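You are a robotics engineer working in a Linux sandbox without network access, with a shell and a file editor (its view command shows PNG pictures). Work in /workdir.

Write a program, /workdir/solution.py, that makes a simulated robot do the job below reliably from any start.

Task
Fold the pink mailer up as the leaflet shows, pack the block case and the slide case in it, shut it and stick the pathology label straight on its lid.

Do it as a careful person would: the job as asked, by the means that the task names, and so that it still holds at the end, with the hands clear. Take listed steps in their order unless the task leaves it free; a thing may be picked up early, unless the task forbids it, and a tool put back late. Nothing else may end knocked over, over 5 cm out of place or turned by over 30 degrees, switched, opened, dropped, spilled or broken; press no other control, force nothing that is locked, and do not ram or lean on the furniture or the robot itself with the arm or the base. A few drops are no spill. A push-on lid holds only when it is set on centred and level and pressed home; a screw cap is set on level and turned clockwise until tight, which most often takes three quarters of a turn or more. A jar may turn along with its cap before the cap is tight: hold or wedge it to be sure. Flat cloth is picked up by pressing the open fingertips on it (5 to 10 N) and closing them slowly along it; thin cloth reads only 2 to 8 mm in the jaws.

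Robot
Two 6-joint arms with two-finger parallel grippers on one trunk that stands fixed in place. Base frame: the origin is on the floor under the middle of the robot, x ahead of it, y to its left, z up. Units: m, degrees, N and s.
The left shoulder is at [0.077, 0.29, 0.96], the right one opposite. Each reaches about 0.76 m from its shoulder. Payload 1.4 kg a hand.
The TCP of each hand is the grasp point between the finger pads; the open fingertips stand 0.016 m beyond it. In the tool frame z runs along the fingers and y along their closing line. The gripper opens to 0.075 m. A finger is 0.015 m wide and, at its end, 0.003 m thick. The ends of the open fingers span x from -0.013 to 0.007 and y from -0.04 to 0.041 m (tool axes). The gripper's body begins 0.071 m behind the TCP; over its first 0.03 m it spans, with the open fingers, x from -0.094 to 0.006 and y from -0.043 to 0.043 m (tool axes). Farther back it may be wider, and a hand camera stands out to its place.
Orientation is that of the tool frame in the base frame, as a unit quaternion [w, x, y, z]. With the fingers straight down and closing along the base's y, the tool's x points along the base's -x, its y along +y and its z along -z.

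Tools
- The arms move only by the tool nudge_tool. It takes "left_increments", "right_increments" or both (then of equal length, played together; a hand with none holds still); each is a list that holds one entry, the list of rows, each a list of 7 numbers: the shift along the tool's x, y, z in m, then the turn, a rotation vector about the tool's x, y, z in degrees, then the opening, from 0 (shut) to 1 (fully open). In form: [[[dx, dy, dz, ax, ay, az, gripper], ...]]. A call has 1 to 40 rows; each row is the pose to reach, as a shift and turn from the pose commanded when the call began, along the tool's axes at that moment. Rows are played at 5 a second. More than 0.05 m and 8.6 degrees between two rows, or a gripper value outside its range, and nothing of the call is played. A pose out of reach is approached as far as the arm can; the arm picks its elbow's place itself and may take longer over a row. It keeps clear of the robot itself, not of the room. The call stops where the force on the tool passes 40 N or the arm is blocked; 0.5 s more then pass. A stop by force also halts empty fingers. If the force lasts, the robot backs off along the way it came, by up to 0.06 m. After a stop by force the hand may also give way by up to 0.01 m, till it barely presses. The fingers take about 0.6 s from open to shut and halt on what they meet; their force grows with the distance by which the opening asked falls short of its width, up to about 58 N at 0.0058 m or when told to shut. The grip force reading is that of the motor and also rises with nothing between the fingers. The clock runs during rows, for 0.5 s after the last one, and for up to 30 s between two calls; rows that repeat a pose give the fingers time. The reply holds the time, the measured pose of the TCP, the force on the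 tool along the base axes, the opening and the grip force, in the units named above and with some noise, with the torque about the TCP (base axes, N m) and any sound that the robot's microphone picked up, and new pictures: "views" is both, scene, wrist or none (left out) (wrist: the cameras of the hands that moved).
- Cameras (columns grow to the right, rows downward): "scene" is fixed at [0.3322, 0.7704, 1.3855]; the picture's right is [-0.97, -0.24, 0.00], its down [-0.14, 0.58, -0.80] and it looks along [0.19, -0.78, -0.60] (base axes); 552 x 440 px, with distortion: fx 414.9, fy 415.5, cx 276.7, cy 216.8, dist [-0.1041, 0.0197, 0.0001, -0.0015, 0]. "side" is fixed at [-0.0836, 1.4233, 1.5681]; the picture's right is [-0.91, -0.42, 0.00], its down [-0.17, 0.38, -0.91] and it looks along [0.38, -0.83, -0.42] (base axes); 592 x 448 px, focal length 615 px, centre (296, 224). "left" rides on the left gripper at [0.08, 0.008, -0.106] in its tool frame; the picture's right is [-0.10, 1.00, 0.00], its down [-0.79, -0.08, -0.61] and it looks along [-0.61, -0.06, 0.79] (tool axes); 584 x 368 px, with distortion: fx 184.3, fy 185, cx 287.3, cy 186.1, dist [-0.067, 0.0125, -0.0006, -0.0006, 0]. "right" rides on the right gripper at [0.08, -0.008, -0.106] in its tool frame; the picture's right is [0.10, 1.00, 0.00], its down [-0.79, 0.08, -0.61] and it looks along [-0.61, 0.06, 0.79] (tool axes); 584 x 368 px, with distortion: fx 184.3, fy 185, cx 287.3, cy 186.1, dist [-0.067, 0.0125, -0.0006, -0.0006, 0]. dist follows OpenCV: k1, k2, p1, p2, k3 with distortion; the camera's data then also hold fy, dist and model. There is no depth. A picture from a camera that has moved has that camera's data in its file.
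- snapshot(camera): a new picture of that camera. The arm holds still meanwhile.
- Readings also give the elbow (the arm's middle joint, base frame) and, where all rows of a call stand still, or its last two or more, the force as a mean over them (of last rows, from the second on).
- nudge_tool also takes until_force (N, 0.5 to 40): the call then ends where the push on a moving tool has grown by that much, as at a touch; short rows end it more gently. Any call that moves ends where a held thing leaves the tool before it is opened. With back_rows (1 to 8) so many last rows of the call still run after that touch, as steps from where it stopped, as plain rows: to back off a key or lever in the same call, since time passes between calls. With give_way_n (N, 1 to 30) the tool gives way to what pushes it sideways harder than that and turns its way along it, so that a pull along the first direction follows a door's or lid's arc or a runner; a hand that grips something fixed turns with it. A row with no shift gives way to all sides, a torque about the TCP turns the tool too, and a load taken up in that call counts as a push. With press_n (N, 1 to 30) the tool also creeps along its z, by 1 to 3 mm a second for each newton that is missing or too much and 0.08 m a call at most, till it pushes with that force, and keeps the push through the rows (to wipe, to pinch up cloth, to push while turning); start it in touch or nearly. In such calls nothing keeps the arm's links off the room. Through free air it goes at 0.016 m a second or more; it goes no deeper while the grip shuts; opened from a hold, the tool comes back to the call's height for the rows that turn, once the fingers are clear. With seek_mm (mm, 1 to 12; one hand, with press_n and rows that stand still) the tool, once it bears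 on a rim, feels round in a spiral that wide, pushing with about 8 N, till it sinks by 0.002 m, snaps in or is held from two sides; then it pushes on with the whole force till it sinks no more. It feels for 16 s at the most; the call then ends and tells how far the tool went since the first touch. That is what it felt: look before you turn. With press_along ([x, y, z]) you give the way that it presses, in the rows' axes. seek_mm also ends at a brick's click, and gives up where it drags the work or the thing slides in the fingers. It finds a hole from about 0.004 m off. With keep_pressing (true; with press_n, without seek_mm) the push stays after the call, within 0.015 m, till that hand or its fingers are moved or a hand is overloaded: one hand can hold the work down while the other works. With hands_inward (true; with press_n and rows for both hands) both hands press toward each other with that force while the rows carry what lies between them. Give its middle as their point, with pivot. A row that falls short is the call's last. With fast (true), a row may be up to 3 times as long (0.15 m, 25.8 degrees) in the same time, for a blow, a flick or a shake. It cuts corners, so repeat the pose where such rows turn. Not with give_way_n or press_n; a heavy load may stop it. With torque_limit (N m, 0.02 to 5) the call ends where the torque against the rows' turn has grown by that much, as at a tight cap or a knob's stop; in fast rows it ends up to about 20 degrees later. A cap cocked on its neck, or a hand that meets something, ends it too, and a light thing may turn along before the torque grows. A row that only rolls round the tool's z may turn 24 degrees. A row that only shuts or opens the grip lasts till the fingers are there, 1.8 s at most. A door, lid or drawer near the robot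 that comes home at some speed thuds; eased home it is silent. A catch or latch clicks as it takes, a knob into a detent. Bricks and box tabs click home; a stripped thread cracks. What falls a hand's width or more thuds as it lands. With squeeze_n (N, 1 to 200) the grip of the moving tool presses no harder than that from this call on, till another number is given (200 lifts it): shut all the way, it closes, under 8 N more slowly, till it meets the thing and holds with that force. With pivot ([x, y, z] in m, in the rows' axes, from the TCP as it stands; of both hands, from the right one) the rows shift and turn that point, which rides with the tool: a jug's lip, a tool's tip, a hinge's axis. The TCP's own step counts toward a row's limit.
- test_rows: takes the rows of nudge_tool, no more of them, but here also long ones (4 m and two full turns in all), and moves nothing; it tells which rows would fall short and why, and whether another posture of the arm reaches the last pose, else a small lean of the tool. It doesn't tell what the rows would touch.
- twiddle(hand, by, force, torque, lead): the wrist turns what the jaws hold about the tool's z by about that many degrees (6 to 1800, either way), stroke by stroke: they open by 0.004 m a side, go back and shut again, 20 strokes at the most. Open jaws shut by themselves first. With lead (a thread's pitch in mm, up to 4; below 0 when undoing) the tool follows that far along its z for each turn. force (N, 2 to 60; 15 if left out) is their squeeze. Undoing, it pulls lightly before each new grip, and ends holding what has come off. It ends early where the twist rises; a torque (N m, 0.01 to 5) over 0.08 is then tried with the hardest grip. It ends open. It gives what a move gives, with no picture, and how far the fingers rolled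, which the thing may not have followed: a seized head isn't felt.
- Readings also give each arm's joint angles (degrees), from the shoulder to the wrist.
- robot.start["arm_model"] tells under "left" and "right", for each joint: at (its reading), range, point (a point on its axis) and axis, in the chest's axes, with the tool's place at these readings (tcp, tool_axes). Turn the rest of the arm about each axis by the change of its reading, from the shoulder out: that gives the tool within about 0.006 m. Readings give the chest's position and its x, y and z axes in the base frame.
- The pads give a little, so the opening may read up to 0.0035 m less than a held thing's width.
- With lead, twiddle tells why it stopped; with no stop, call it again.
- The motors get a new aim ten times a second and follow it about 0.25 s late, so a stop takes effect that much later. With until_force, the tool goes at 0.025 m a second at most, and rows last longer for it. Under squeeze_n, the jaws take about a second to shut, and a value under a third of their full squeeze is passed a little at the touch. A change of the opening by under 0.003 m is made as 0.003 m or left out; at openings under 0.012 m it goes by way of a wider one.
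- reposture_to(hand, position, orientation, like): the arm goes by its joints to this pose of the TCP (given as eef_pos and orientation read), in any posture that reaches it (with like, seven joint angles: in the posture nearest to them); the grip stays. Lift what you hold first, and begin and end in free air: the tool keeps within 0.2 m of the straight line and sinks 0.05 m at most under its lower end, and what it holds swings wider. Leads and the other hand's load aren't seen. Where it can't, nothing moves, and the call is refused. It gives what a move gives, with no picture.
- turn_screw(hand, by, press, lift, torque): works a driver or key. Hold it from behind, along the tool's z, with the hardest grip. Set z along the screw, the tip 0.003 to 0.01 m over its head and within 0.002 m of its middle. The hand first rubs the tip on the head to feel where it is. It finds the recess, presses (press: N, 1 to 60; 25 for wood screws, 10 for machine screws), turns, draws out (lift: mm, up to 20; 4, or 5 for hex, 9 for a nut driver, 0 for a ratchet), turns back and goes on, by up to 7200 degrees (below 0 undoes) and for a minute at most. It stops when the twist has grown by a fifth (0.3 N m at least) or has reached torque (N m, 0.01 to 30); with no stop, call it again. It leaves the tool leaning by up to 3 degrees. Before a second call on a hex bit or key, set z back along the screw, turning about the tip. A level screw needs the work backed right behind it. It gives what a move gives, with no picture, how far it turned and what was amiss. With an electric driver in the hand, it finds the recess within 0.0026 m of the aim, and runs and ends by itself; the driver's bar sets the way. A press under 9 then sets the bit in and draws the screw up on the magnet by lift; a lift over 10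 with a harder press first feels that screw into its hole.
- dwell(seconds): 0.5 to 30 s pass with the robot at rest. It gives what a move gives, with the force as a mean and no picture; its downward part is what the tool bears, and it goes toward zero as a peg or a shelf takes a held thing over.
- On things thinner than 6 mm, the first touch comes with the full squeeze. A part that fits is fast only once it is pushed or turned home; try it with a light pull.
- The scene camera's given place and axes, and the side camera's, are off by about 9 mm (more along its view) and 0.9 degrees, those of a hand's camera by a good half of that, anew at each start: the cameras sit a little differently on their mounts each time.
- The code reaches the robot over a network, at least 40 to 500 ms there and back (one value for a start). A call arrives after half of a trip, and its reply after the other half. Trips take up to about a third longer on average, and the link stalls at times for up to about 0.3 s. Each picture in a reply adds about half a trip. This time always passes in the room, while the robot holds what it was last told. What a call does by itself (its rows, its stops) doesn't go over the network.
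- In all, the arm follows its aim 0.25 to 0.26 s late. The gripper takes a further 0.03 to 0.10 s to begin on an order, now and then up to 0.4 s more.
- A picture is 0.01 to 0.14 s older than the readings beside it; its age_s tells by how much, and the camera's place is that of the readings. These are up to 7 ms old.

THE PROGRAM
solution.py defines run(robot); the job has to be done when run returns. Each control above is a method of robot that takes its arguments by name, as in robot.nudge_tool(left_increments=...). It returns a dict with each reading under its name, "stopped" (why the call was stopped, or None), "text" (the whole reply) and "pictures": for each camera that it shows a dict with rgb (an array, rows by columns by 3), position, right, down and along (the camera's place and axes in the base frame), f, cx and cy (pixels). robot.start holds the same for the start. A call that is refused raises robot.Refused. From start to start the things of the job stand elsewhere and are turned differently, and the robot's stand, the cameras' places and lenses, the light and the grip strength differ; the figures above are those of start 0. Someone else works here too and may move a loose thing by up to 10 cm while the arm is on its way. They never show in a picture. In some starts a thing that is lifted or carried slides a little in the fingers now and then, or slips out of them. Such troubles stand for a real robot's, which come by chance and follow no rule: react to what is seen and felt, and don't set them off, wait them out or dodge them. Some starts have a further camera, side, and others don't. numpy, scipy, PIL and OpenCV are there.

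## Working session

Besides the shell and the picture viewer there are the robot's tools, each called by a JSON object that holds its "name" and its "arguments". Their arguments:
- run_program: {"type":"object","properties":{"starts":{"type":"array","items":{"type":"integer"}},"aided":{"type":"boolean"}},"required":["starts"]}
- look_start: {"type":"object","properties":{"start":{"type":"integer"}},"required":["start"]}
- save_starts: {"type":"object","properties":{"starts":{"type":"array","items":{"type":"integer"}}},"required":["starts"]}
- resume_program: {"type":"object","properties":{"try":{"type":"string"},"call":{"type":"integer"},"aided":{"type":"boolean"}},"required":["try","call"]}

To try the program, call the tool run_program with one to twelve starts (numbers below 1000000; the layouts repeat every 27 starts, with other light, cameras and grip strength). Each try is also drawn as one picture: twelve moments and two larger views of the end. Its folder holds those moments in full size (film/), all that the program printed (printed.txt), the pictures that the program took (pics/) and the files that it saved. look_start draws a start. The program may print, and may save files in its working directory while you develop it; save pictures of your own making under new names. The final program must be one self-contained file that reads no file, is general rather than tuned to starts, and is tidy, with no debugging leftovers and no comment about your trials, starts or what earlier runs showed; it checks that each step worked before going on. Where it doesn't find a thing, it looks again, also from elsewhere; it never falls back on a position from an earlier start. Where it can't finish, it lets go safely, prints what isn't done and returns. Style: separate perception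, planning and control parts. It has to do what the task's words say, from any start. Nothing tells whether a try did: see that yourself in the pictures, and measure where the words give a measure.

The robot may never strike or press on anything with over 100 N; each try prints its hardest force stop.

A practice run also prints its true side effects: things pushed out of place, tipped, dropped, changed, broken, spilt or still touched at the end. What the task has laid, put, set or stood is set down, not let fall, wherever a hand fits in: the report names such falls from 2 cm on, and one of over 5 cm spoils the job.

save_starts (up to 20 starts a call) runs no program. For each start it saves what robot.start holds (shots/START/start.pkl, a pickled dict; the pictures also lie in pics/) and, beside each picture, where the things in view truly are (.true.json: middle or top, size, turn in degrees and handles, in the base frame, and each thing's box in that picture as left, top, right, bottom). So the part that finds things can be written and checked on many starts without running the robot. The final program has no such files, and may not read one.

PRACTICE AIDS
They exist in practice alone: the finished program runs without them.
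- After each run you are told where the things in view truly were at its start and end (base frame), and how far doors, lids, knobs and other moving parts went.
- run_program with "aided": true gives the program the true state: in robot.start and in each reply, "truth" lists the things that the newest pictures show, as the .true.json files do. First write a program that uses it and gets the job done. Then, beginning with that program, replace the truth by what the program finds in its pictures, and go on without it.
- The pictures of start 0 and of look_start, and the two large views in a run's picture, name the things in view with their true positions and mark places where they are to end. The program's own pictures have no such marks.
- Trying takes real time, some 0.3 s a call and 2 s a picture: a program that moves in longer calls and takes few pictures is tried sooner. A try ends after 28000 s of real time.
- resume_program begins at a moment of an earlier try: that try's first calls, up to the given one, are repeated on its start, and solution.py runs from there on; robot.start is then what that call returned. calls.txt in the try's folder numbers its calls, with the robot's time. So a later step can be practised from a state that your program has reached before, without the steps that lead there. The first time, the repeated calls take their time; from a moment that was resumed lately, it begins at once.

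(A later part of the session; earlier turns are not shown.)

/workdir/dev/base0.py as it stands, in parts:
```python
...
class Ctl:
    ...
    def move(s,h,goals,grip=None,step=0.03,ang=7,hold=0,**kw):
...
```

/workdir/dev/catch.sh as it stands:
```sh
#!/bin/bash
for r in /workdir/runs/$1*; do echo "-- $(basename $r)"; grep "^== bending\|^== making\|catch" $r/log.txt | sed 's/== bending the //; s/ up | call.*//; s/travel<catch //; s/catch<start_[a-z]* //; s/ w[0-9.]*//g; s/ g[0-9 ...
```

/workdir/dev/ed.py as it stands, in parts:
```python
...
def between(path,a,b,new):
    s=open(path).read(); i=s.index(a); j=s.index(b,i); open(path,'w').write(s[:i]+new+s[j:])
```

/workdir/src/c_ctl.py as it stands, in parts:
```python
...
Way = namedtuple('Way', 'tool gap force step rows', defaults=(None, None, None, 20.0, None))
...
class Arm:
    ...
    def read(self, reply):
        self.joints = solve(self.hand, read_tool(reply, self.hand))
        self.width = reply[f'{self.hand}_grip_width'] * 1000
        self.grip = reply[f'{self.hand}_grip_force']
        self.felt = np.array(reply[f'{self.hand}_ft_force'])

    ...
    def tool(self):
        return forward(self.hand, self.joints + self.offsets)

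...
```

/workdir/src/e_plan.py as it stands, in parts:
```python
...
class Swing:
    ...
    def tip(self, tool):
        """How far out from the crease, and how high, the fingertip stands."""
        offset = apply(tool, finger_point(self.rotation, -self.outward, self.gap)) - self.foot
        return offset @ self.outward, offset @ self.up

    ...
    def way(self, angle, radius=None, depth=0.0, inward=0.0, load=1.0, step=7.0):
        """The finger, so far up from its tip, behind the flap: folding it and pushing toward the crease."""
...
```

```bash
cd /workdir && cat src/h.py; cat dev/ed.py
```

```text
# ---------------- development harness ----------------
import pickle, os, sys, copy, signal, time, traceback
def _alarm(*a): raise SystemExit('WATCHDOG')
signal.signal(signal.SIGALRM,_alarm)
np.set_printoptions(precision=1, suppress=True, linewidth=170)
TRUTH_NAME={n:'pink mailer '+{'front':'front wall','back':'back wall','tuck':'tuck flap'}.get(n,n.replace('outer','outer wall').replace('inner','inner wall').replace(' top',' wall top').replace(' wing',' lid wing')) for n in CREASES}
SHORT={n:{'front':'F','back':'B','lid':'Lid','tuck':'Tk'}.get(n,''.join(w[0] for w in n.split()).upper()) for n in CREASES}
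LOG=open('log.txt','w',buffering=1); SPY=JOB=None; STOP_AT=None; TWEAK={}
def log(*a): print(*a,file=LOG)
def vec(v,f='%.1f'): return '['+' '.join(f%x for x in v)+']'
def angs(a,fresh=None): return ' '.join('%s=%.0f%s'%(SHORT[n],v,'' if fresh is None or n in fresh else '?') for n,v in a.items() if abs(v)>2.5)
Arm.told=0
class Spy:
    def __init__(s,robot):
        global SPY; SPY=s
        s.r=robot; s.start=robot.start; signal.alarm(300); s.Refused=robot.Refused; s.n=0; s.truth={}; s.angles=dict.fromkeys(CREASES,0.); s.fresh=set(); s.time=0; s.note(robot.start)
        if RESUME: s.start=dict(s.start,pictures={h:robot.snapshot(camera=h)['pictures'][h] for h in HANDS})
    def note(s,r):
        s.time=r.get('time',s.time)
        if 'left_ft_force' in r: s.last=r
        for t in r.get('truth') or ():
            s.truth[t['name']]=t
            for n in CREASES:
                if t['name']==TRUTH_NAME[n]: s.angles[n]=t['now']; s.fresh.add(n)
    def __getattr__(s,name):
        f=getattr(s.r,name)
        def call(**k):
            if name!='snapshot': s.fresh=set()
            signal.alarm(1500); r=f(**k); s.n+=1; s.note(r); signal.alarm(300)
            if s.n>4000: raise SystemExit('TOO MANY CALLS')
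            for l in r['text'].split('\n'):
                if l and name!='snapshot' and not l.startswith(('left_','right_','chest','time','left joints','right joints','truth')): log('   >>',s.n,l[:160])
            return r
        return call
    def place(s,name='pink mailer'):
        t=s.truth.get('pathology label' if name=='label' else name)
        return t and flat_pose(t['centre'][0]*1e3,t['centre'][1]*1e3,t['yaw'],740 if name=='pink mailer' else t['centre'][2]*1e3-t['size'][2]*500)
    def news(s):
        t=s.truth.get('pink mailer'); old=s.__dict__.setdefault('told',{}); o=[]
        if not t: return ''
        p=np.r_[np.multiply(t['centre'][:2],1e3),t['yaw']*2,t['tilt']*2]
        if abs(p-old.get('p',1e9)).max()>2.5: old['p']=p; o.append('M(%.0f %.0f|%g t%g)'%(*p[:2],t['yaw'],t['tilt']))
        for n in CREASES:
            if n in s.fresh and abs(s.angles[n]-old.get(n,0))>2.5: old[n]=s.angles[n]; o.append('%s=%.0f'%(SHORT[n],s.angles[n]))
        return ' '.join(o)
    def text(s):
        t=s.truth.get('pink mailer')
        return t and 'M(%.0f %.0f %.0f|%g t%g) '%(*np.multiply(t['centre'],1e3)-(0,0,740),t['yaw'],t['tilt'])+angs(s.angles,s.fresh)
def wrapm(cls,name):
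    def deco(g):
        if cls is None: f=globals()[name]; globals()[name]=lambda *a,**k:g(f,*a,**k)
        else: f=getattr(cls,name); setattr(cls,name,lambda *a,**k:g(f,*a,**k))
    return deco
def caller():
    return '<'.join([f.name for f in traceback.extract_stack()[::-1] if f.name[0] not in '<_' and f.name not in('caller','move','attempt','work','run','call')][:3])
@wrapm(Arms,'move')
def _move(f,A,*a,**k):
    f(A,*a,**k); Bi=inverse(JOB.mailer.place); o=[]
    for h in HANDS:
        if h in k or A[h].force.any() and np.linalg.norm(A[h].tool[:3,3]-A[h].told)>1.5:
            A[h].told=A[h].tool[:3,3]; p=apply(Bi@A[h].tool,TIP); o.append('%s%s e%s F%s w%.1f'%(h[0].upper(),vec(p,'%.0f'),vec(p-apply(Bi@A[h].goal,TIP)),vec(Bi[:3,:3]@A[h].felt,'%.0f'),A[h].width)+(' g%.0f'%A[h].grip if A[h].grip>3 else ''))
    who=caller()
    if any(w in who for w in TWEAK.get('peek',())) and not any(w in who for w in ('visit','park','settle')):
        for c in TWEAK.get('cams',['scene']): SPY.snapshot(camera=c)
        o.append('|| '+SPY.news())
    log('  ',SPY.n,who.rsplit('<',1)[0] if who.count('<')>1 else who,*o)
@wrapm(Planner,'rooms')
def _rooms(f,P,*a):
    r=f(P,*a)
    if min(r)<min(getattr(P,'why',[1e9])): P.why=np.round(r)
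    return r
@wrapm(Planner,'choose')
def _choose(f,P,options,trial,*a,**k):
    seen=[]
    def t(*o):
        P.why=[1e9]; seen.append([o,None,False])
        for r in trial(*o): seen[-1][1]=P.why; yield r
        seen[-1][2]=True
    try: return f(P,options,t,*a,**k)
    finally:
        pr=lambda o:[x if np.size(x)<4 else '.' for x in o if not hasattr(x,'tool')]
        if os.environ.get('WHY'):
            for o,w,_ in seen[:40]: log('        ',pr(o),w)
        done=[x for x in seen if x[2]]
        if done: log('   choose %.0f'%min(done[-1][1]),caller(),len(seen),pr(done[-1][0]),done[-1][1])
def rel(a,b): d=inverse(b)@a; return vec(d[:3,3])+'%.1f'%yaw_of(d)
def pack_pic(p): return dict(hand=p.hand,joints=p.joints,slack=JOINT_SLACK,rgb=np.uint8(np.clip(p.rgb+.5,0,255)),blocked=np.packbits(p.blocked>.5),offsets=p.camera.arm.offsets,error=p.camera.error,given=p.camera.given,focal=p.camera.focal)
def dump(kind,pictures,**k):
    if 'FAKE' in globals(): return
    os.makedirs('looks',exist_ok=True); i=len(os.listdir('looks'))
    pickle.dump(dict(kind=kind,n=SPY.n,pics=[pack_pic(p) for p in pictures],truth=SPY.truth,true_angles=SPY.angles,fresh=SPY.fresh,**k),open('looks/%03d.pkl'%i,'wb')); return i
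@wrapm(None,'fit')
def _fit(f,*a,**k):
    global LAST_FIT; LAST_FIT=f(*a,**k); return LAST_FIT
LAST_FIT=Fit(0,0,0)
@wrapm(None,'track_mailer')
def _track(f,pictures,mailer,unsure):
    t=time.process_time(); m=f(pictures,mailer,unsure); i=dump('mailer',pictures,place=mailer.place,angles=mailer.angles,unsure=unsure,seen=m and (m.place,m.angles))
    log(' SEE#%s %.2f %.0fs'%(i,LAST_FIT.support,time.process_time()-t),'NONE' if m is None else vec(place_of(m))+' moved'+rel(m.place,mailer.place)+' '+angs(m.angles))
    if SPY.truth and m:
        d={n:m.angles[n]-SPY.angles[n] for n in SPY.fresh}; log('   true',SPY.text(),'| err',rel(m.place,SPY.place()),'!!' if max(map(abs,d.values()),default=0)>7 else '',angs(d))
    return m
@wrapm(None,'find_thing')
def _thing(f,pictures,name,z):
    p=f(pictures,name,z); i=dump('thing',pictures,name=name,z=z,seen=p); t=SPY.place(name)
    log(' THING#%s'%i,name,'%.2f'%LAST_FIT.support,'NONE' if p is None else vec(p[:3,3])+'%.1f'%yaw_of(p)+(' err'+rel(p,t) if t is not None else '')); return p
@wrapm(None,'fit_thing')
def _fthing(f,pictures,name,place,*a):
    p=f(pictures,name,place,*a)
    if 'find_thing' not in caller(): log(' HELD#%s'%dump('held',pictures,name=name,place=place,seen=p.place),name,'%.2f'%p.support,rel(p.place,place))
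    return p
@wrapm(None,'lies_in')
def _lies(f,picture,name,mailer):
    r=f(picture,name,mailer); log(' LIES#%s'%dump('lies',[picture],name=name,place=mailer.place),name,r); return r
@wrapm(Eyes,'calibrate')
def _cal(f,E,pictures,blank):
    m=f(E,pictures,blank); i=dump('cal',pictures,place=blank.place,seen=m and (m.place,m.angles))
    log(' CAL#%s'%i,'%d/%d'%(len(E.series[-1][1]) if m else 0,len(pictures)),'NONE' if m is None else vec(place_of(m))+('err'+rel(m.place,SPY.place()) if SPY.truth else '')+' strain'+vec([abs(p.jitter/JOINT_SLACK).max() for p in pictures]),*[vec(E.arms[h].offsets)+vec(E[h].error) for h in HANDS]); return m
@wrapm(Failure,'__init__')
def _fail(f,e,*a): f(e,*a); log(' FAILURE',*a,caller())
def state(job):
    return dict(n=SPY.n,arms={h:job.arms[h].__dict__ for h in HANDS},mailer=(job.mailer.place,job.mailer.angles),table=job.table.__dict__,things=job.things,done=job.done,obstacles=job.planner.obstacles,
        cams={h:(job.eyes[h].error,job.eyes[h].gains,job.eyes[h].given) for h in HANDS},series=len(job.eyes.series),angles=SPY.angles,truth=SPY.truth)
@wrapm(Job,'attempt')
def _attempt(f,job,action,creases):
    name=next(job.steps())[0]
    if STOP_AT and any(w in name for w in STOP_AT): pickle.dump(state(job),open('ck_%d.pkl'%SPY.n,'wb')); log('== stop at call',SPY.n); raise SystemExit
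    log('==',name,'| call',SPY.n,'%.0fs'%SPY.time); pickle.dump(state(job),open('ck_%d.pkl'%SPY.n,'wb'))
    f(job,action,creases)
@wrapm(Job,'__init__')
def _init(f,job,robot):
    global JOB; f(job,robot); JOB=job
def restore(job,path):
    d=pickle.load(open('/workdir/runs/'+path+'.pkl','rb')); SPY.n=TWEAK.get('n',d['n']); SPY.angles=d['angles']; SPY.truth=d['truth']
    job.mailer=Mailer(*d['mailer']); job.table=Table.__new__(Table); job.table.__dict__=d['table']; job.things=d['things']; job.done=d['done']; job.planner.obstacles=d['obstacles']; job.eyes.series=[None]*d['series']; job.survey=lambda:None
    for h in HANDS:
        job.arms[h].__dict__.update(d['arms'][h]); job.arms[h].__dict__.update(TWEAK.get(h,{})); job.eyes[h].error,job.eyes[h].gains,job.eyes[h].given=d['cams'][h]
        if 'FAKE' in globals(): FAKE.cmd[h]=job.arms[h].command; FAKE.nudge_tool(**{h+'_increments':[[[0]*6+[job.arms[h].gap/75]]]})
RESUME=None; _run=run
def run(robot):
    if RESUME: wrapm(Job,'__init__')(lambda f,job,r:(f(job,r),restore(job,RESUME))[0])
    try: _run(Spy(robot))
    except SystemExit as e: log('EXIT',e)
    except Exception: log(traceback.format_exc()); print(traceback.format_exc()[-600:])
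    log('== end call',SPY.n,'%.0fs'%SPY.time,SPY.text())
G='/workdir/src/g_job.py'; F='/workdir/src/f_skills.py'; P='/workdir/src/e_plan.py'; C='/workdir/src/c_ctl.py'; D='/workdir/src/d_see.py'; A='/workdir/src/a_geom.py'; H='/workdir/src/h.py'
def sub(path,old,new,cnt=1):
    s=open(path).read(); assert old in s,(path,old[:70]); open(path,'w').write(s.replace(old,new,cnt))
def between(path,a,b,new):
    s=open(path).read(); i=s.index(a); j=s.index(b,i); open(path,'w').write(s[:i]+new+s[j:])
```

```bash
cd /workdir && for r in 055 056 057 058 059 060 061 062 063 064 065 066 067 068; do dev/catch.sh $r | grep -v "^--" | cut -c1-170 | sed "s/^/$r/"; done | head -40; sed -n 1,30p src/b_kin.py; sed -n '/^def crease_moment/,/^$/p;/^def rest_angle/,/^$/p' src/*.py
```

```text
056 travel<L[-22 24 2] e[-2.0 -1.8 -1.3] F[-1 -0 24] R[202 -28 4] e[1.1 -2.7 -0.1] F[0 -0 8] L[-22 24 2] e[-2.0 -1.8 -1.3] F[-3 -1 26] R[198 -28 5] e[3.1 -3.4 0.4] F[5 -3 5]
059 front L[-116 -83 4] e[-1.9 -6.7 -0.2] F[-0 -1 8] | L[-110 -81 5] e[-2.5 -4.8 0.6] F[-8 -4 9] | L[-93 -78 37] e[2.1 -2.2 -1.5] F[-5 -1 1] LFE=40
059 frontall L[-107 -89 9] e[-4.0 -5.6 0.4] F[0 -0 7] LFE=18 | L[-103 -79 10] e[-0.3 -1.2 -0.4] F[-3 -4 3] | L[-98 -44 61] e[4.6 3.2 -3.0] F[-2 -6 1] F=52 LFE=54
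059 l b L[-115 74 5] e[-1.6 -1.7 0.7] F[1 1 7] | L[-101 71 6] e[6.4 -5.1 1.2] F[-4 -1 5] | L[-92 71 35] e[-7.0 -5.5 -12.1] F[-5 0 1] LBE=37
059 r b R[115 73 4] e[1.4 -3.0 0.1] F[1 -3 6] | R[102 70 5] e[-6.0 -5.9 1.0] F[4 -0 4] | R[86 70 41] e[0.8 -6.8 -6.1] F[6 -3 3] RBE=49
059 b and ralls | call 295 552s R[201 -15 4] e[0.6 -5.4 -0.2] F[1 0 6] | R[194 -14 5] e[-0.8 -4.1 0.7] F[4 -2 5] | R[133 -9 106] e[-8.6 1.3 -5.3] F[2 -3 -1] RO=35 RT=27 RI=1
059 lall | call 351 660s L[-173 34 50] e[27.0 43.5 46.0] F[0 -2 0] LBE=78 | L[-157 31 105] e[37.9 41.5 57.2] F[-0 0 -1] | L[-123 4 212] e[18.1 14.2 57.8] F[-1 0 -1] 
059 lall | call 351 660s L[-174 37 49] e[26.3 46.5 44.8] F[-1 -2 0] | L[-160 33 103] e[34.1 43.1 56.3] F[-1 -0 -0] | L[-124 4 211] e[17.9 14.5 57.1] F[1 0 -0] 
059 lall | call 351 660s L[-175 37 50] e[25.7 47.3 46.0] F[-1 -1 0] | L[-161 34 103] e[33.9 43.5 55.2] F[-0 1 -2] | L[-123 5 212] e[18.0 14.6 57.3] F[0 1 -2] 
059 lall | call 351 660s L[-174 40 53] e[26.1 49.8 48.3] F[-0 -1 0] | L[-162 32 105] e[32.7 41.7 55.2] F[-0 -0 -0] | L[-124 4 214] e[17.2 13.6 56.6] F[-1 -0 -2] 
059 lall | call 351 660s L[-174 35 51] e[26.3 45.1 46.3] F[-0 -2 1] | L[-160 31 102] e[34.6 41.3 53.6] F[-1 1 -1] | L[-123 3 213] e[17.9 13.4 57.5] F[-1 -0 -1] 
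059 lall | call 351 660s L[-174 33 48] e[26.5 43.0 44.1] F[-0 -1 0] | L[-161 33 100] e[33.0 43.3 53.9] F[-0 0 -2] | L[-123 4 209] e[18.1 14.5 56.1] F[-0 -1 -2] 
059 lall | call 351 660s L[-173 39 52] e[27.0 49.2 48.1] F[0 -2 -0] | L[-160 34 107] e[34.9 43.8 57.1] F[-0 -0 -1] | L[-124 4 213] e[17.8 14.5 56.2] F[0 0 -0] 
059 lall | call 428 850s L[-171 32 47] e[29.2 42.2 42.6] F[-0 -2 1] RI=98 | L[-158 27 98] e[36.6 37.2 53.6] F[0 0 -1] | L[-121 -1 207] e[20.6 9.4 55.6] F[-1 1 -1] 
059 lall | call 428 850s L[-196 -6 9] e[4.1 4.2 4.8] F[-0 0 2] | L[-172 -6 20] e[22.2 4.1 10.7] F[-0 -0 -1] | L[-123 -11 127] e[18.7 -1.4 11.1] F[-0 0 -1] 
059 lall | call 428 850s L[-197 -7 9] e[3.5 2.8 4.4] F[-1 0 0] F=89 | L[-173 -7 20] e[21.6 2.7 10.9] F[0 -1 0] | L[-124 -13 126] e[17.4 -2.7 9.8] F[-0 -1 0] 
059 lall | call 428 850s L[-196 -6 9] e[4.4 3.6 4.9] F[0 -1 1] | L[-173 -6 21] e[21.5 4.1 11.7] F[-1 0 -1] | L[-122 -12 127] e[19.3 -2.5 10.7] F[-1 -0 -1] 
059 lall | call 428 850s L[-196 -5 11] e[4.9 5.0 6.2] F[0 0 1] | L[-171 -5 21] e[23.2 4.7 11.0] F[-1 -0 -1] | L[-124 -13 128] e[17.2 -2.5 10.1] F[0 1 -2] 
059 lall | call 428 850s L[-196 -8 9] e[4.8 2.1 5.0] F[-1 0 1] | L[-173 -7 20] e[21.7 3.1 11.2] F[-2 0 -1] | L[-122 -11 128] e[19.4 -1.4 12.1] F[-0 -1 -1] 
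059 lall | call 428 850s L[-195 -5 10] e[5.2 4.5 5.2] F[-0 1 1] | L[-174 -7 20] e[20.9 2.8 10.4] F[-0 1 0] | L[-123 -12 127] e[18.0 -2.5 10.2] F[-0 -1 -1] 
059 lall | call 512 1056s L[-195 -5 10] e[5.2 4.8 5.7] F[0 -1 0] | L[-173 -6 20] e[21.2 3.5 10.1] F[-0 0 -1] | L[-124 -12 127] e[17.8 -2.3 9.7] F[-1 0 -1] 
059 lall | call 512 1056s L[-195 -4 11] e[5.6 5.6 6.7] F[-1 1 1] | L[-174 -7 21] e[20.3 2.9 10.7] F[-0 0 -1] | L[-123 -14 127] e[18.5 -3.5 9.5] F[-0 1 -1] 
059 lall | call 512 1056s L[-196 -5 11] e[4.0 4.6 6.7] F[0 0 0] | L[-174 -7 22] e[20.4 3.3 11.0] F[1 -1 -1] | L[-124 -12 129] e[17.8 -1.7 10.9] F[-0 1 -1] 
059 lall | call 512 1056s L[-196 -5 10] e[4.3 5.2 6.0] F[-1 -0 0] | L[-174 -8 21] e[20.8 2.5 11.1] F[0 -0 -1] | L[-123 -12 128] e[18.2 -2.4 10.8] F[-0 -1 -1] 
059 lall | call 512 1056s L[-195 -6 10] e[5.5 3.7 5.6] F[0 -1 1] | L[-174 -6 21] e[20.4 4.5 11.0] F[-0 0 0] | L[-122 -12 127] e[19.5 -2.5 9.9] F[-1 -0 0] 
059 lall | call 512 1056s L[-196 -6 10] e[4.9 4.4 5.8] F[-0 0 0] | L[-172 -6 21] e[22.4 3.7 10.7] F[-0 -0 -2] | L[-124 -11 128] e[17.2 -1.1 11.0] F[-1 -0 -1] 
059 lall | call 512 1056s L[-196 -8 10] e[4.0 2.3 5.6] F[0 0 1] | L[-172 -6 21] e[22.6 4.3 11.1] F[-0 1 -1] | L[-123 -10 129] e[18.0 -0.4 12.3] F[-1 -0 -1] 
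059 lall | call 596 1261s L[-196 -5 10] e[4.7 4.8 6.1] F[-0 0 1] | L[-173 -6 21] e[21.1 4.4 10.8] F[-1 0 -1] | L[-123 -10 128] e[18.3 -0.3 10.5] F[0 0 -1] 
059 lall | call 596 1261s L[-195 -6 10] e[5.6 3.9 5.3] F[0 1 2] | L[-173 -6 20] e[21.5 4.1 10.7] F[0 0 -1] | L[-123 -12 126] e[18.8 -2.2 9.3] F[-0 -0 -2] 
059 lall | call 596 1261s L[-194 -7 11] e[6.2 3.3 6.5] F[-1 -0 1] | L[-174 -5 23] e[20.3 5.0 12.2] F[-1 -1 -2] | L[-121 -12 131] e[20.2 -1.6 12.8] F[-1 -1 -0] 
059 lall | call 596 1261s L[-195 -5 10] e[5.2 4.5 6.0] F[0 -0 2] | L[-173 -6 21] e[21.9 4.4 11.3] F[-0 -0 -0] | L[-123 -12 128] e[18.1 -2.4 10.5] F[-0 1 -0] 
059 lall | call 596 1261s L[-195 -5 11] e[5.1 5.2 6.2] F[-1 0 1] | L[-173 -6 21] e[21.7 3.8 10.6] F[1 1 -1] | L[-123 -11 130] e[18.8 -0.8 12.1] F[-0 -0 -0] 
059 lall | call 596 1261s L[-196 -9 9] e[4.6 1.5 4.5] F[1 1 -1] | L[-174 -5 20] e[20.9 5.0 11.3] F[-0 -0 -1] | L[-124 -12 126] e[17.4 -1.8 10.4] F[-1 -0 -2] 
059 lall | call 596 1261s L[-195 -5 9] e[5.9 4.6 4.8] F[-0 -1 0] | L[-174 -7 18] e[20.5 2.9 8.9] F[-0 1 -1] | L[-124 -12 127] e[17.7 -2.3 11.1] F[-1 0 -1] 
059 lall | call 680 1466s L[-196 -6 10] e[5.0 4.1 5.5] F[1 -0 1] | L[-174 -8 20] e[20.2 2.2 10.0] F[0 0 -0] | L[-123 -13 127] e[18.1 -3.1 9.9] F[-1 -1 -1] 
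059 lall | call 680 1466s L[-196 -6 10] e[4.5 4.1 5.7] F[-1 -0 1] | L[-172 -6 21] e[22.1 3.9 11.4] F[0 1 -1] | L[-124 -12 128] e[17.6 -2.5 10.6] F[1 -0 -1] 
059 lall | call 680 1466s L[-196 -5 10] e[4.3 5.4 5.9] F[-1 0 2] | L[-174 -6 21] e[20.6 4.4 10.9] F[-1 -1 -1] | L[-122 -12 128] e[19.0 -1.6 10.5] F[-0 0 -1] 
059 lall | call 680 1466s L[-195 -7 10] e[5.4 3.4 5.4] F[-1 0 1] | L[-174 -6 20] e[20.9 4.3 10.9] F[0 1 -1] | L[-123 -12 127] e[18.2 -2.0 9.7] F[-1 -0 -1] 
059 lall | call 680 1466s L[-197 -5 9] e[3.8 5.2 5.0] F[0 0 1] | L[-175 -7 19] e[19.8 2.9 9.7] F[-0 1 -1] | L[-124 -11 127] e[17.4 -1.1 10.2] F[-1 -0 1] 
059 lall | call 680 1466s L[-196 -9 8] e[4.2 1.1 3.8] F[0 -0 1] | L[-173 -6 18] e[21.3 3.7 10.0] F[0 0 -0] | L[-125 -11 127] e[16.3 -0.8 11.4] F[-1 -0 -1] 
# ----------------------------------------------------------------------------------------------
# The arms
# ----------------------------------------------------------------------------------------------

HANDS = ('left', 'right')
OTHER = {'left': 'right', 'right': 'left'}
DOWN = np.diag([-1.0, 1, -1])
JOINT_RANGE = np.array([[-148, 173], [-88, 118], [22, 175], [-88, 88], [2, 178], [-118, 118]])
JOINT_PLAY = np.array([0.37, 1.2, 0.8, 0.75, 0.68, 0.73])
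JOINT_STIFFNESS = np.array([80, 80, 80, 10, 10, 10]) * 1000.0
TIP_STIFFNESS = 0.22
UPPER_ARM, FOREARM, WRIST_LINK = np.array([0, 0, 264]), np.array([245, 0, 60]), np.array([0, 0, -74])
WRIST_TO_TCP = np.array([44, 0, 166.4])
STROKE = 75.0
TIP, PAD = np.array([1.5, 0, 16]), np.array([0, 0, 9])
FINGER_Z = np.array([-60, -54, -48, -36, -24, -12, 0, 16])
FINGER_BACK = np.array([-94, -90, -74, -52, -40, -28, -16, -4])
FINGER_THICKNESS = np.array([25, 23, 21, 15, 11, 7, 4, 2.5])
FOREARM_SPHERES = np.linspace((-231, 0, 37), (17, 0, 0), 8)
WRIST_SPHERES = np.array([(68, 0, -11), (69, 0, 17), (30, 0, -9), (-5, 0, -1), (-41, 0, 7)])
HAND_SPHERES = np.array([(-3, 0, 25), (126, 0, 42), (125, 0, 62), (-45, 0, 114), (2, 0, 111), (49, 0, 108)])
RADII = np.array([47] * 8 + [31, 31, 27, 27, 27] + [30, 5, 5, 10, 10, 10])
TRUNK_BLOCKS = ((184, 406, 865), (119, 406, 961), (80, 210, 1400))


def shoulder(hand):
    return np.array([60, -300 * SIDES[hand], 960])


def links(hand, joints):
def crease_moment(name):
    """The moment in N mm that it takes to fold a crease."""
    _, _, (x, y, _), outline = PANELS[name]
    return CREASE_MOMENT * np.ptp(outline @ (y, -x))

def rest_angle(angle):
    """Where a crease comes to rest after a short fold to an angle."""
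    return 0.55 * (angle - 11)
grep: /workdir/runs/055_start0/log.txt: No such file or directory
grep: /workdir/runs/055_start1/log.txt: No such file or directory
grep: /workdir/runs/055_start11/log.txt: No such file or directory
grep: /workdir/runs/055_start17/log.txt: No such file or directory
grep: /workdir/runs/055_start20/log.txt: No such file or directory
grep: /workdir/runs/055_start8/log.txt: No such file or directory
grep: /workdir/runs/060_start20/log.txt: No such file or directory
grep: /workdir/runs/061_start20/log.txt: No such file or directory
```

```bash
cd /workdir && python3 - <<'E'
exec(open('dev/ed.py').read())
between(F,"        table = swing.tip(arm.tool)[1]\n","        self.arms.move(**{hand: [swing.way(1, inward","""        swing.foot = swing.foot + swing.tip(arm.tool)[1] * Z
        force = -3 * Z - (push + 1) * line
        self.arms.move(**{hand: [Way(swing.tool(length, 0), force=-3 * Z - 2 * line, rows=3), Way(force=force, rows=3)]})
        for _ in range(2):
            if swing.tip(arm.tool)[0] > length + 1:
                force = force + 1.5 * Z - line
                self.arms.move(**{hand: [Way(force=force, rows=3)]})
        for _ in range(2):
            if swing.tip(arm.tool)[1] > 1.3:
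                force = force - 2.5 * Z
                self.arms.move(**{hand: [Way(force=force + push * line, rows=2), Way(force=force, rows=2)]})
""")
E
grep -n "^== shutting" runs/070_start1/log.txt runs/070_start2/log.txt runs/070_start8/log.txt; awk '/^== shutting/{n++} n==1' runs/070_start8/log.txt | cut -c1-200 | head -32;  awk '/^== shutting/{n++} n==1' runs/070_start1/log.txt | cut -c1-200
```

```text
runs/070_start1/log.txt:421:== shutting the lid | call 492 898s
runs/070_start1/log.txt:450:== shutting the lid | call 538 966s
runs/070_start1/log.txt:478:== shutting the lid | call 582 1028s
runs/070_start1/log.txt:506:== shutting the lid | call 626 1090s
runs/070_start1/log.txt:522:== shutting the lid | call 639 1116s
runs/070_start1/log.txt:550:== shutting the lid | call 683 1178s
runs/070_start2/log.txt:437:== shutting the lid | call 516 1041s
runs/070_start2/log.txt:449:== shutting the lid | call 527 1061s
runs/070_start2/log.txt:477:== shutting the lid | call 571 1132s
runs/070_start8/log.txt:474:== shutting the lid | call 540 944s
== shutting the lid | call 540 944s
   542 let_go<withdraw R[80 -46 82] e[-0.3 2.8 1.2] F[-0 1 1] w20.7 || 
   543 travel<park L[-316 -109 175] e[0.7 -0.0 -1.5] F[1 -1 -1] w0.0 g43
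   544 travel<park R[362 -101 177] e[-0.8 -1.0 0.6] F[-0 -1 -2] w20.7
   545 travel<park L[-316 -108 177] e[0.3 0.7 0.4] F[0 1 -1] w0.0 g43
   choose 1 fit_beside<back_up<shut_lid 20 [25] [106. 203.  20.  35.  43.   4.   1.   7.  33.]
   546 travel<approach R[87 75 66] e[1.8 -0.7 -1.1] F[0 -3 1] w0.0 g43
 SEE#64 0.56 0s [414.3 21.4 -90.4] moved[0.6 1.3 0.0]0.3 F=92 B=89 Tk=50 RFE=90 RBE=90 RO=88 RT=84 RI=94 RW=95 LFE=90 LBE=90 LO=91 LT=87 LI=92 LW=105
   true M(419 21 1|-90 t0) F=90 B=89 Tk=48 RFE=90 RBE=90 RO=90 RT=80 RI=100 RW=97 LFE=90? LBE=90? LO=90? LT=83? LI=96? LW=100? | err [-0.4 -4.7 -2.2]-0.4  RI=-5 RT=4
   550 back_up<shut_lid R[42 55 31] e[1.9 -3.9 -5.1] F[0 4 -1] w0.0 g43 || M(415 21|-92 t0)
   552 travel<shut_lid L[24 67 192] e[-0.3 1.1 1.4] F[-0 -1 1] w62.0 || 
   554 follow<shut_lid L[20 18 153] e[-3.8 -10.7 -5.5] F[2 2 6] w62.0 || Lid=25 Tk=84
   556 follow<shut_lid L[21 14 144] e[-3.0 11.3 12.2] F[-1 -1 7] w48.4 || Tk=115
   558 follow<shut_lid L[22 -7 120] e[-2.4 -7.0 -2.5] F[0 0 4] w38.2 R[40 58 32] e[0.3 -0.9 -4.4] F[-0 2 -1] w0.0 g44 || M(418 21|-92 t0) Lid=38
   560 follow<shut_lid L[22 -18 107] e[-1.9 -7.6 -4.6] F[0 -1 3] w37.8 || Lid=50
   562 follow<shut_lid L[22 -22 96] e[-2.3 -5.5 -5.0] F[-1 -2 2] w37.8 || Lid=60
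   564 follow<shut_lid L[23 -24 88] e[-1.7 -3.7 -3.9] F[-1 -3 2] w37.4 R[40 59 32] e[0.3 0.8 -4.1] F[-0 3 -1] w0.0 g43 || Lid=65
   >> 565 stopped in row 1 (left hand): the held thing left the tool; the commanded pose is now the measured one
   >> 566 stopped in row 6 (left hand): the held thing left the tool; the commanded pose is now the measured one
   568 shut_lid L[24 -27 90] e[-0.5 -2.6 -4.4] F[-1 -0 2] w35.5 g4 || M(421 20|-91 t0) Tk=106
   570 shut_lid L[22 -29 89] e[-2.2 0.1 -6.6] F[-1 -0 2] w42.5 || Lid=70
   572 shut_lid L[20 -40 81] e[-4.8 1.5 -6.3] F[1 3 1] w59.7 || M(417 22|-92 t0) Lid=77 Tk=101
   574 shut_lid L[17 -49 65] e[-6.9 -4.2 -9.5] F[1 2 3] w62.8 || M(411 23|-93 t0) Lid=90 Tk=89
   576 shut_lid L[17 -50 61] e[-6.9 -3.7 -3.5] F[-0 -1 12] w62.8 || 
   578 shut_lid L[16 -51 59] e[-8.0 -4.4 -5.4] F[-1 -3 18] w62.8 || 
   581 let_go<shut_lid R[77 77 71] e[-3.4 -1.7 -4.8] F[-1 0 -2] w0.0 g43 || 
   583 let_up<shut_lid L[24 -42 90] e[-0.5 3.8 0.3] F[0 1 -1] w62.8 || 
   585 rise<shut_lid L[25 -45 128] e[0.3 1.5 -1.5] F[0 0 0] w62.8 || 
   586 travel<visit L[-79 -129 146] e[-0.9 -1.1 0.7] F[1 2 0] w62.8
 SEE#65 0.51 2s [408.3 20.5 -92.5] moved[1.6 -4.7 0.0]-1.8 F=93 B=89 Lid=107 Tk=91 RFE=90 RBE=90 RO=88 RT=84 RI=94 RW=95 LFE=90 LBE=90 LO=91 LT=87 LI=92 LW=104
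   true M(411 23 1|-93 t0) F=89? B=91 Lid=92 Tk=88? RFE=90 RBE=90 RO=90 RT=80 RI=100 RW=97 LFE=89 LBE=90? LO=90? LT=83 LI=96? LW=100? | err [2.7 -2.5 -2.2]0.5 !! RI=-5 LT=4 Lid=16 RT=4
== peeling the label off | call 588 1008s
== shutting the lid | call 492 898s
   494 let_go<withdraw R[81 -48 79] e[0.3 1.8 -2.5] F[-1 2 -1] w20.6 || M(449 51|-90 t0)
   495 travel<park L[-281 -137 174] e[1.9 -2.7 -2.8] F[1 -2 -1] w0.0 g46
   496 travel<park R[398 -121 177] e[0.9 1.3 1.1] F[0 0 -0] w20.6
   497 travel<park L[-283 -136 173] e[-0.1 -1.9 -2.9] F[1 -1 -1] w0.0 g46
   choose 10 fit_beside<back_up<shut_lid 24 [35] [ 56. 241.  20.  50.  18.  24.  10.  95. 123.]
   498 travel<approach R[92 79 52] e[0.7 -0.0 -2.9] F[-0 -3 1] w0.0 g41
 SEE#58 0.54 0s [435.8 52.4 -88.8] moved[2.4 -1.8 0.0]2.2 F=93 B=89 Tk=49 RFE=90 RBE=90 RO=89 RT=85 RI=94 RW=96 LFE=90 LBE=90 LO=91 LT=87 LI=91 LW=103
   true M(449 51 1|-90 t0) F=90 B=89 Tk=48 RFE=90 RBE=90 RO=90 RT=80 RI=99 RW=99 LFE=90? LBE=90? LO=90? LT=82? LI=97? LW=100 | err [-1.4 -13.2 -2.4]1.2  F=3 RI=-5 RW=-3 LW=3 RT=5
   502 back_up<shut_lid R[41 56 33] e[1.7 -2.4 -3.1] F[0 3 -1] w0.0 g40 || 
   504 travel<shut_lid L[21 65 191] e[-2.7 -0.9 -0.4] F[-0 -1 1] w62.1 || 
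   506 follow<shut_lid L[19 15 154] e[-5.2 -16.3 -5.8] F[0 1 5] w62.1 || M(444 52|-91 t0) Lid=29 Tk=71
   508 follow<shut_lid L[21 13 148] e[-3.4 7.6 14.7] F[-2 -2 8] w49.6 R[40 58 33] e[0.6 -0.1 -3.3] F[-1 4 -2] w0.0 g40 || M(449 50|-90 t0) Lid=32 Tk=98
   510 follow<shut_lid L[21 -18 112] e[-3.3 -19.4 -11.6] F[0 -1 4] w38.0 R[40 61 32] e[0.3 2.4 -3.9] F[0 4 -2] w0.0 g41 || M(453 49|-91 t0) Lid=58 Tk=89
   512 follow<shut_lid L[20 -22 106] e[-3.7 -13.4 -6.1] F[-0 -3 3] w38.0 || M(456 46|-92 t0) Lid=65 Tk=85
   514 follow<shut_lid L[25 -22 101] e[0.5 -6.5 -0.9] F[-0 -3 2] w38.0 R[40 66 32] e[0.5 7.1 -3.5] F[-1 6 -1] w0.0 g41 || M(459 41|-92 t1) Lid=70
   516 follow<shut_lid L[28 -24 95] e[3.6 -3.9 1.9] F[-2 -5 4] w37.7 R[41 68 32] e[1.9 9.9 -3.4] F[0 5 -1] w0.0 g40 || Lid=75
   518 shut_lid L[20 -35 84] e[-4.0 -11.4 -11.6] F[-0 -2 1] w37.7 R[42 64 32] e[2.1 6.0 -3.4] F[0 2 -1] w0.0 g40 || M(458 40|-94 t0) Tk=57
   520 shut_lid L[19 -33 87] e[-5.5 -5.7 -10.0] F[-1 -1 2] w40.6 R[41 63 33] e[1.1 4.1 -2.6] F[-1 2 -1] w0.0 g41 || M(455 40|-95 t0) Tk=54
   522 shut_lid L[18 -42 82] e[-6.1 -2.3 -6.5] F[0 3 1] w59.7 || Lid=79
   524 shut_lid L[16 -48 72] e[-7.9 -4.4 -4.3] F[1 1 4] w62.6 || M(449 43|-93 t0) Lid=86 Tk=49
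   526 shut_lid L[16 -49 67] e[-7.6 -3.2 1.0] F[-4 -3 16] w62.6 || F=91 Tk=31
   528 shut_lid L[15 -51 64] e[-8.9 -5.2 -1.7] F[-3 -4 21] w62.6 R[40 61 34] e[0.4 2.7 -2.2] F[0 2 0] w0.0 g40 || Tk=27
   531 let_go<shut_lid R[80 77 69] e[0.2 -1.3 -6.5] F[-1 -2 0] w0.0 g40 || 
   533 let_up<shut_lid L[19 -42 86] e[-5.1 3.5 -4.2] F[0 -1 -1] w62.6 || Lid=75 Tk=48
   535 rise<shut_lid L[23 -43 130] e[-0.8 2.2 -0.2] F[-0 0 0] w62.6 || Lid=54
   536 travel<visit L[-79 -128 147] e[-0.9 -0.4 0.4] F[1 1 1] w62.6
 SEE#59 0.61 2s [441.0 44.0 -92.0] moved[10.7 3.6 0.0]-1.0 F=95 B=88 Lid=57 Tk=49 RFE=90 RBE=90 RO=89 RT=85 RI=94 RW=98 LFE=90 LBE=90 LO=91 LT=87 LI=91 LW=102
   true M(451 42 1|-93 t0) F=91 B=90 Lid=54 Tk=48 RFE=90 RBE=90 RO=90 RT=80 RI=99 RW=99 LFE=90? LBE=90? LO=90? LT=82? LI=97? LW=100 | err [-1.5 -10.1 -2.4]1.0  F=4 RI=-5 LW=3 RT=5
```

```bash
cd /workdir; sed -n '/^def blank_panels/,/^CREASES/p' src/a_geom.py | head -40; grep -n "PANELS" src/a_geom.py | head -3
```

```text
155:PANELS = build_panels()
156:CREASES = [name for name in PANELS if name != 'floor']
179:            parent, hinge, (x, y, _), _ = PANELS[name]
```

```bash
cd /workdir && awk '/^== shutting/{n++} n==1||n==2' runs/070_start2/log.txt | grep -v park | cut -c1-170 | head -30;  awk '/^== shutting/{n++} n==2||n==3' runs/070_start1/log.txt | grep "follow\|back_up\|travel<shut"| cut -c1-170
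```

```text
== shutting the lid | call 516 1041s
   518 let_go<withdraw R[78 -41 81] e[-1.4 4.3 -0.0] F[-1 2 0] w20.4 || Lid=-1
 FAILURE there is no room for the hands choose<fit_beside<back_up
   525 travel<visit L[-77 -87 219] e[0.1 -2.9 3.1] F[0 1 1] w0.0 g42
 SEE#58 0.67 2s [408.8 60.7 -90.0] moved[1.8 0.0 0.0]1.2 F=90 B=89 Tk=50 RFE=90 RBE=90 RO=89 RT=85 RI=94 RW=96 LFE=90 LBE=90 LO=90 LT=87 LI=92 LW=98
   true M(402 68 1|-89 t0) F=90 B=89? Tk=48 RFE=90? RBE=90? RO=90? RT=81 RI=98? RW=97 LFE=90 LBE=90 LO=90 LT=82 LI=97 LW=100 | err [7.4 6.7 -3.6]-1.0  LT=5 RT=4 LI=-5
== shutting the lid | call 527 1061s
   choose 13 fit_beside<back_up<shut_lid 64 [45] [ 53. 206.  20.  50.  18.  25.  13. 181. 161.]
   531 travel<approach L[-91 75 52] e[0.2 -4.5 -3.1] F[2 -3 1] w0.0 g43
 SEE#59 0.57 0s [411.0 63.2 -90.1] moved[-2.5 2.3 0.0]-0.1 F=91 B=90 Tk=49 RFE=90 RBE=90 RO=89 RT=85 RI=94 RW=97 LFE=90 LBE=90 LO=90 LT=87 LI=92 LW=96
   true M(402 68 1|-89 t0) F=90 B=89 Tk=48 RFE=90? RBE=90? RO=90? RT=81? RI=98? RW=97 LFE=90 LBE=90 LO=90 LT=82 LI=97 LW=100 | err [4.9 9.0 -3.6]-1.1  LT=5 LW=-4 LI=-5
   535 back_up<shut_lid L[-40 55 29] e[-0.1 -3.2 -6.6] F[-0 3 -2] w0.0 g42 || M(399 68|-88 t0)
   537 travel<shut_lid R[-23 62 194] e[0.4 -0.7 3.1] F[-1 0 0] w61.9 || 
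   539 follow<shut_lid R[-17 14 146] e[6.6 -11.5 -12.0] F[-2 0 4] w62.2 || Lid=33 Tk=73
   541 follow<shut_lid R[-24 32 141] e[-0.2 32.1 10.6] F[-1 2 2] w47.6 || Tk=48
   543 follow<shut_lid R[-21 -11 110] e[2.5 -7.2 -12.5] F[-2 1 2] w37.7 || M(380 67|-86 t0) Lid=60
   545 follow<shut_lid R[-23 -18 106] e[0.8 -4.7 -4.6] F[-0 2 2] w37.7 || Lid=65
   547 follow<shut_lid R[-26 -22 100] e[-2.0 -2.0 0.5] F[-0 1 0] w37.7 || Lid=69
   549 follow<shut_lid R[-28 -22 97] e[-4.4 1.4 6.6] F[0 -1 3] w37.7 || Lid=74
   551 shut_lid R[-18 -34 82] e[6.2 -6.6 -11.9] F[2 -1 2] w37.7 || M(370 64|-85 t0) Lid=85
   553 shut_lid L[-38 55 30] e[1.1 -3.1 -5.5] F[-1 1 -2] w0.0 g42 R[-15 -36 80] e[9.0 -5.3 -15.4] F[1 -2 2] w40.5 || M(367 64|-84 t0)
   555 shut_lid R[-14 -44 77] e[9.4 -0.6 -9.4] F[-0 4 3] w59.5 || M(359 64|-83 t0) Tk=45
   557 shut_lid R[-14 -44 76] e[9.8 2.8 1.9] F[5 2 12] w62.2 || Tk=34
   559 shut_lid R[-32 -46 76] e[-8.1 2.4 12.5] F[2 0 13] w62.2 || Tk=30
   561 shut_lid R[-30 -47 71] e[-6.1 0.9 8.2] F[2 -0 20] w62.2 || 
   564 let_go<shut_lid L[-81 83 77] e[-1.0 4.5 1.7] F[1 -3 1] w0.0 g42 || Lid=87
   566 let_up<shut_lid R[-28 -45 93] e[-3.9 3.2 4.4] F[0 0 -1] w62.6 || Lid=79 Tk=38
   568 rise<shut_lid R[-27 -43 132] e[-3.5 4.9 3.8] F[0 1 0] w62.6 || Lid=57
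   569 travel<visit R[121 -104 130] e[2.2 -2.0 -2.7] F[-1 1 -0] w62.6
 SEE#60 0.63 5s [367.8 56.3 -82.9] moved[4.5 -41.0 -0.0]7.1 F=93 B=91 Lid=55 Tk=39 RFE=90 RBE=90 RO=89 RT=85 RI=94 RW=97 LFE=90 LBE=90 LO=90 LT=87 LI=92 LW=99
   choose 8 fit_beside<back_up<shut_lid 8 [25] [ 53. 243.  20.  50.  20.  25.   8. 265. 245.]
   546 back_up<shut_lid L[-40 54 31] e[0.4 -4.1 -4.9] F[-1 3 -1] w0.0 g45 || 
   548 travel<shut_lid R[-19 -40 110] e[5.4 -7.8 -5.9] F[1 -3 -0] w62.1 || Tk=52
   550 follow<shut_lid L[-39 57 31] e[1.0 -1.6 -4.9] F[-0 3 -1] w0.0 g46 R[-17 -13 112] e[6.9 1.6 -9.1] F[-0 -2 2] w51.0 || M(453 41|-91 t0) Lid=64
   552 follow<shut_lid L[-39 59 32] e[1.1 0.5 -4.4] F[-1 5 -1] w0.0 g45 R[-21 -11 111] e[3.3 1.0 -5.7] F[-2 -0 3] w44.4 || M(457 39|-89 t0)
   554 follow<shut_lid R[-28 13 122] e[-3.7 21.0 7.0] F[-2 3 -0] w38.3 || Lid=55
   556 follow<shut_lid R[-27 -6 111] e[-2.8 4.5 -0.1] F[-2 2 0] w38.3 || M(449 39|-86 t0) Lid=67
   558 follow<shut_lid R[-25 -20 98] e[-0.5 -3.0 -2.2] F[-1 1 1] w38.3 || Lid=77
   560 follow<shut_lid L[-39 58 32] e[1.3 -0.9 -3.9] F[-1 2 -0] w0.0 g46 R[-26 -24 91] e[-2.2 -3.5 -0.2] F[-2 1 0] w38.3 || Lid=83
   choose 9 fit_beside<back_up<shut_lid 8 [25] [ 52. 250.  20.  50.  20.  23.   9.  85. 112.]
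   590 back_up<shut_lid R[41 55 32] e[0.6 -3.9 -4.2] F[-0 3 0] w0.0 g46 || 
   592 travel<shut_lid L[21 -39 109] e[-3.1 -6.7 -1.5] F[-0 -1 2] w60.0 || Lid=58
   594 follow<shut_lid L[18 -19 112] e[-6.4 -4.0 -8.5] F[-0 -3 3] w50.5 || Lid=63 Tk=56
   596 follow<shut_lid L[23 -8 118] e[-1.0 4.1 1.2] F[1 -1 2] w44.7 R[40 60 31] e[-0.0 1.2 -4.6] F[1 3 -1] w0.0 g47 || M(453 43|-89 t0) Lid=60 Tk=54
   598 follow<shut_lid L[24 10 120] e[0.1 18.8 5.9] F[2 1 0] w38.0 R[40 58 31] e[0.3 -0.6 -4.8] F[1 2 -0] w0.0 g46 || Lid=57
   600 follow<shut_lid L[26 -8 111] e[1.6 3.1 0.7] F[1 2 0] w38.0 || M(444 42|-92 t0) Lid=67
   602 follow<shut_lid L[24 -21 98] e[-0.2 -3.5 -2.4] F[1 1 0] w38.0 || Lid=79
   604 follow<shut_lid L[26 -26 90] e[1.5 -4.2 -1.2] F[-0 -1 2] w38.0 || Lid=85
```

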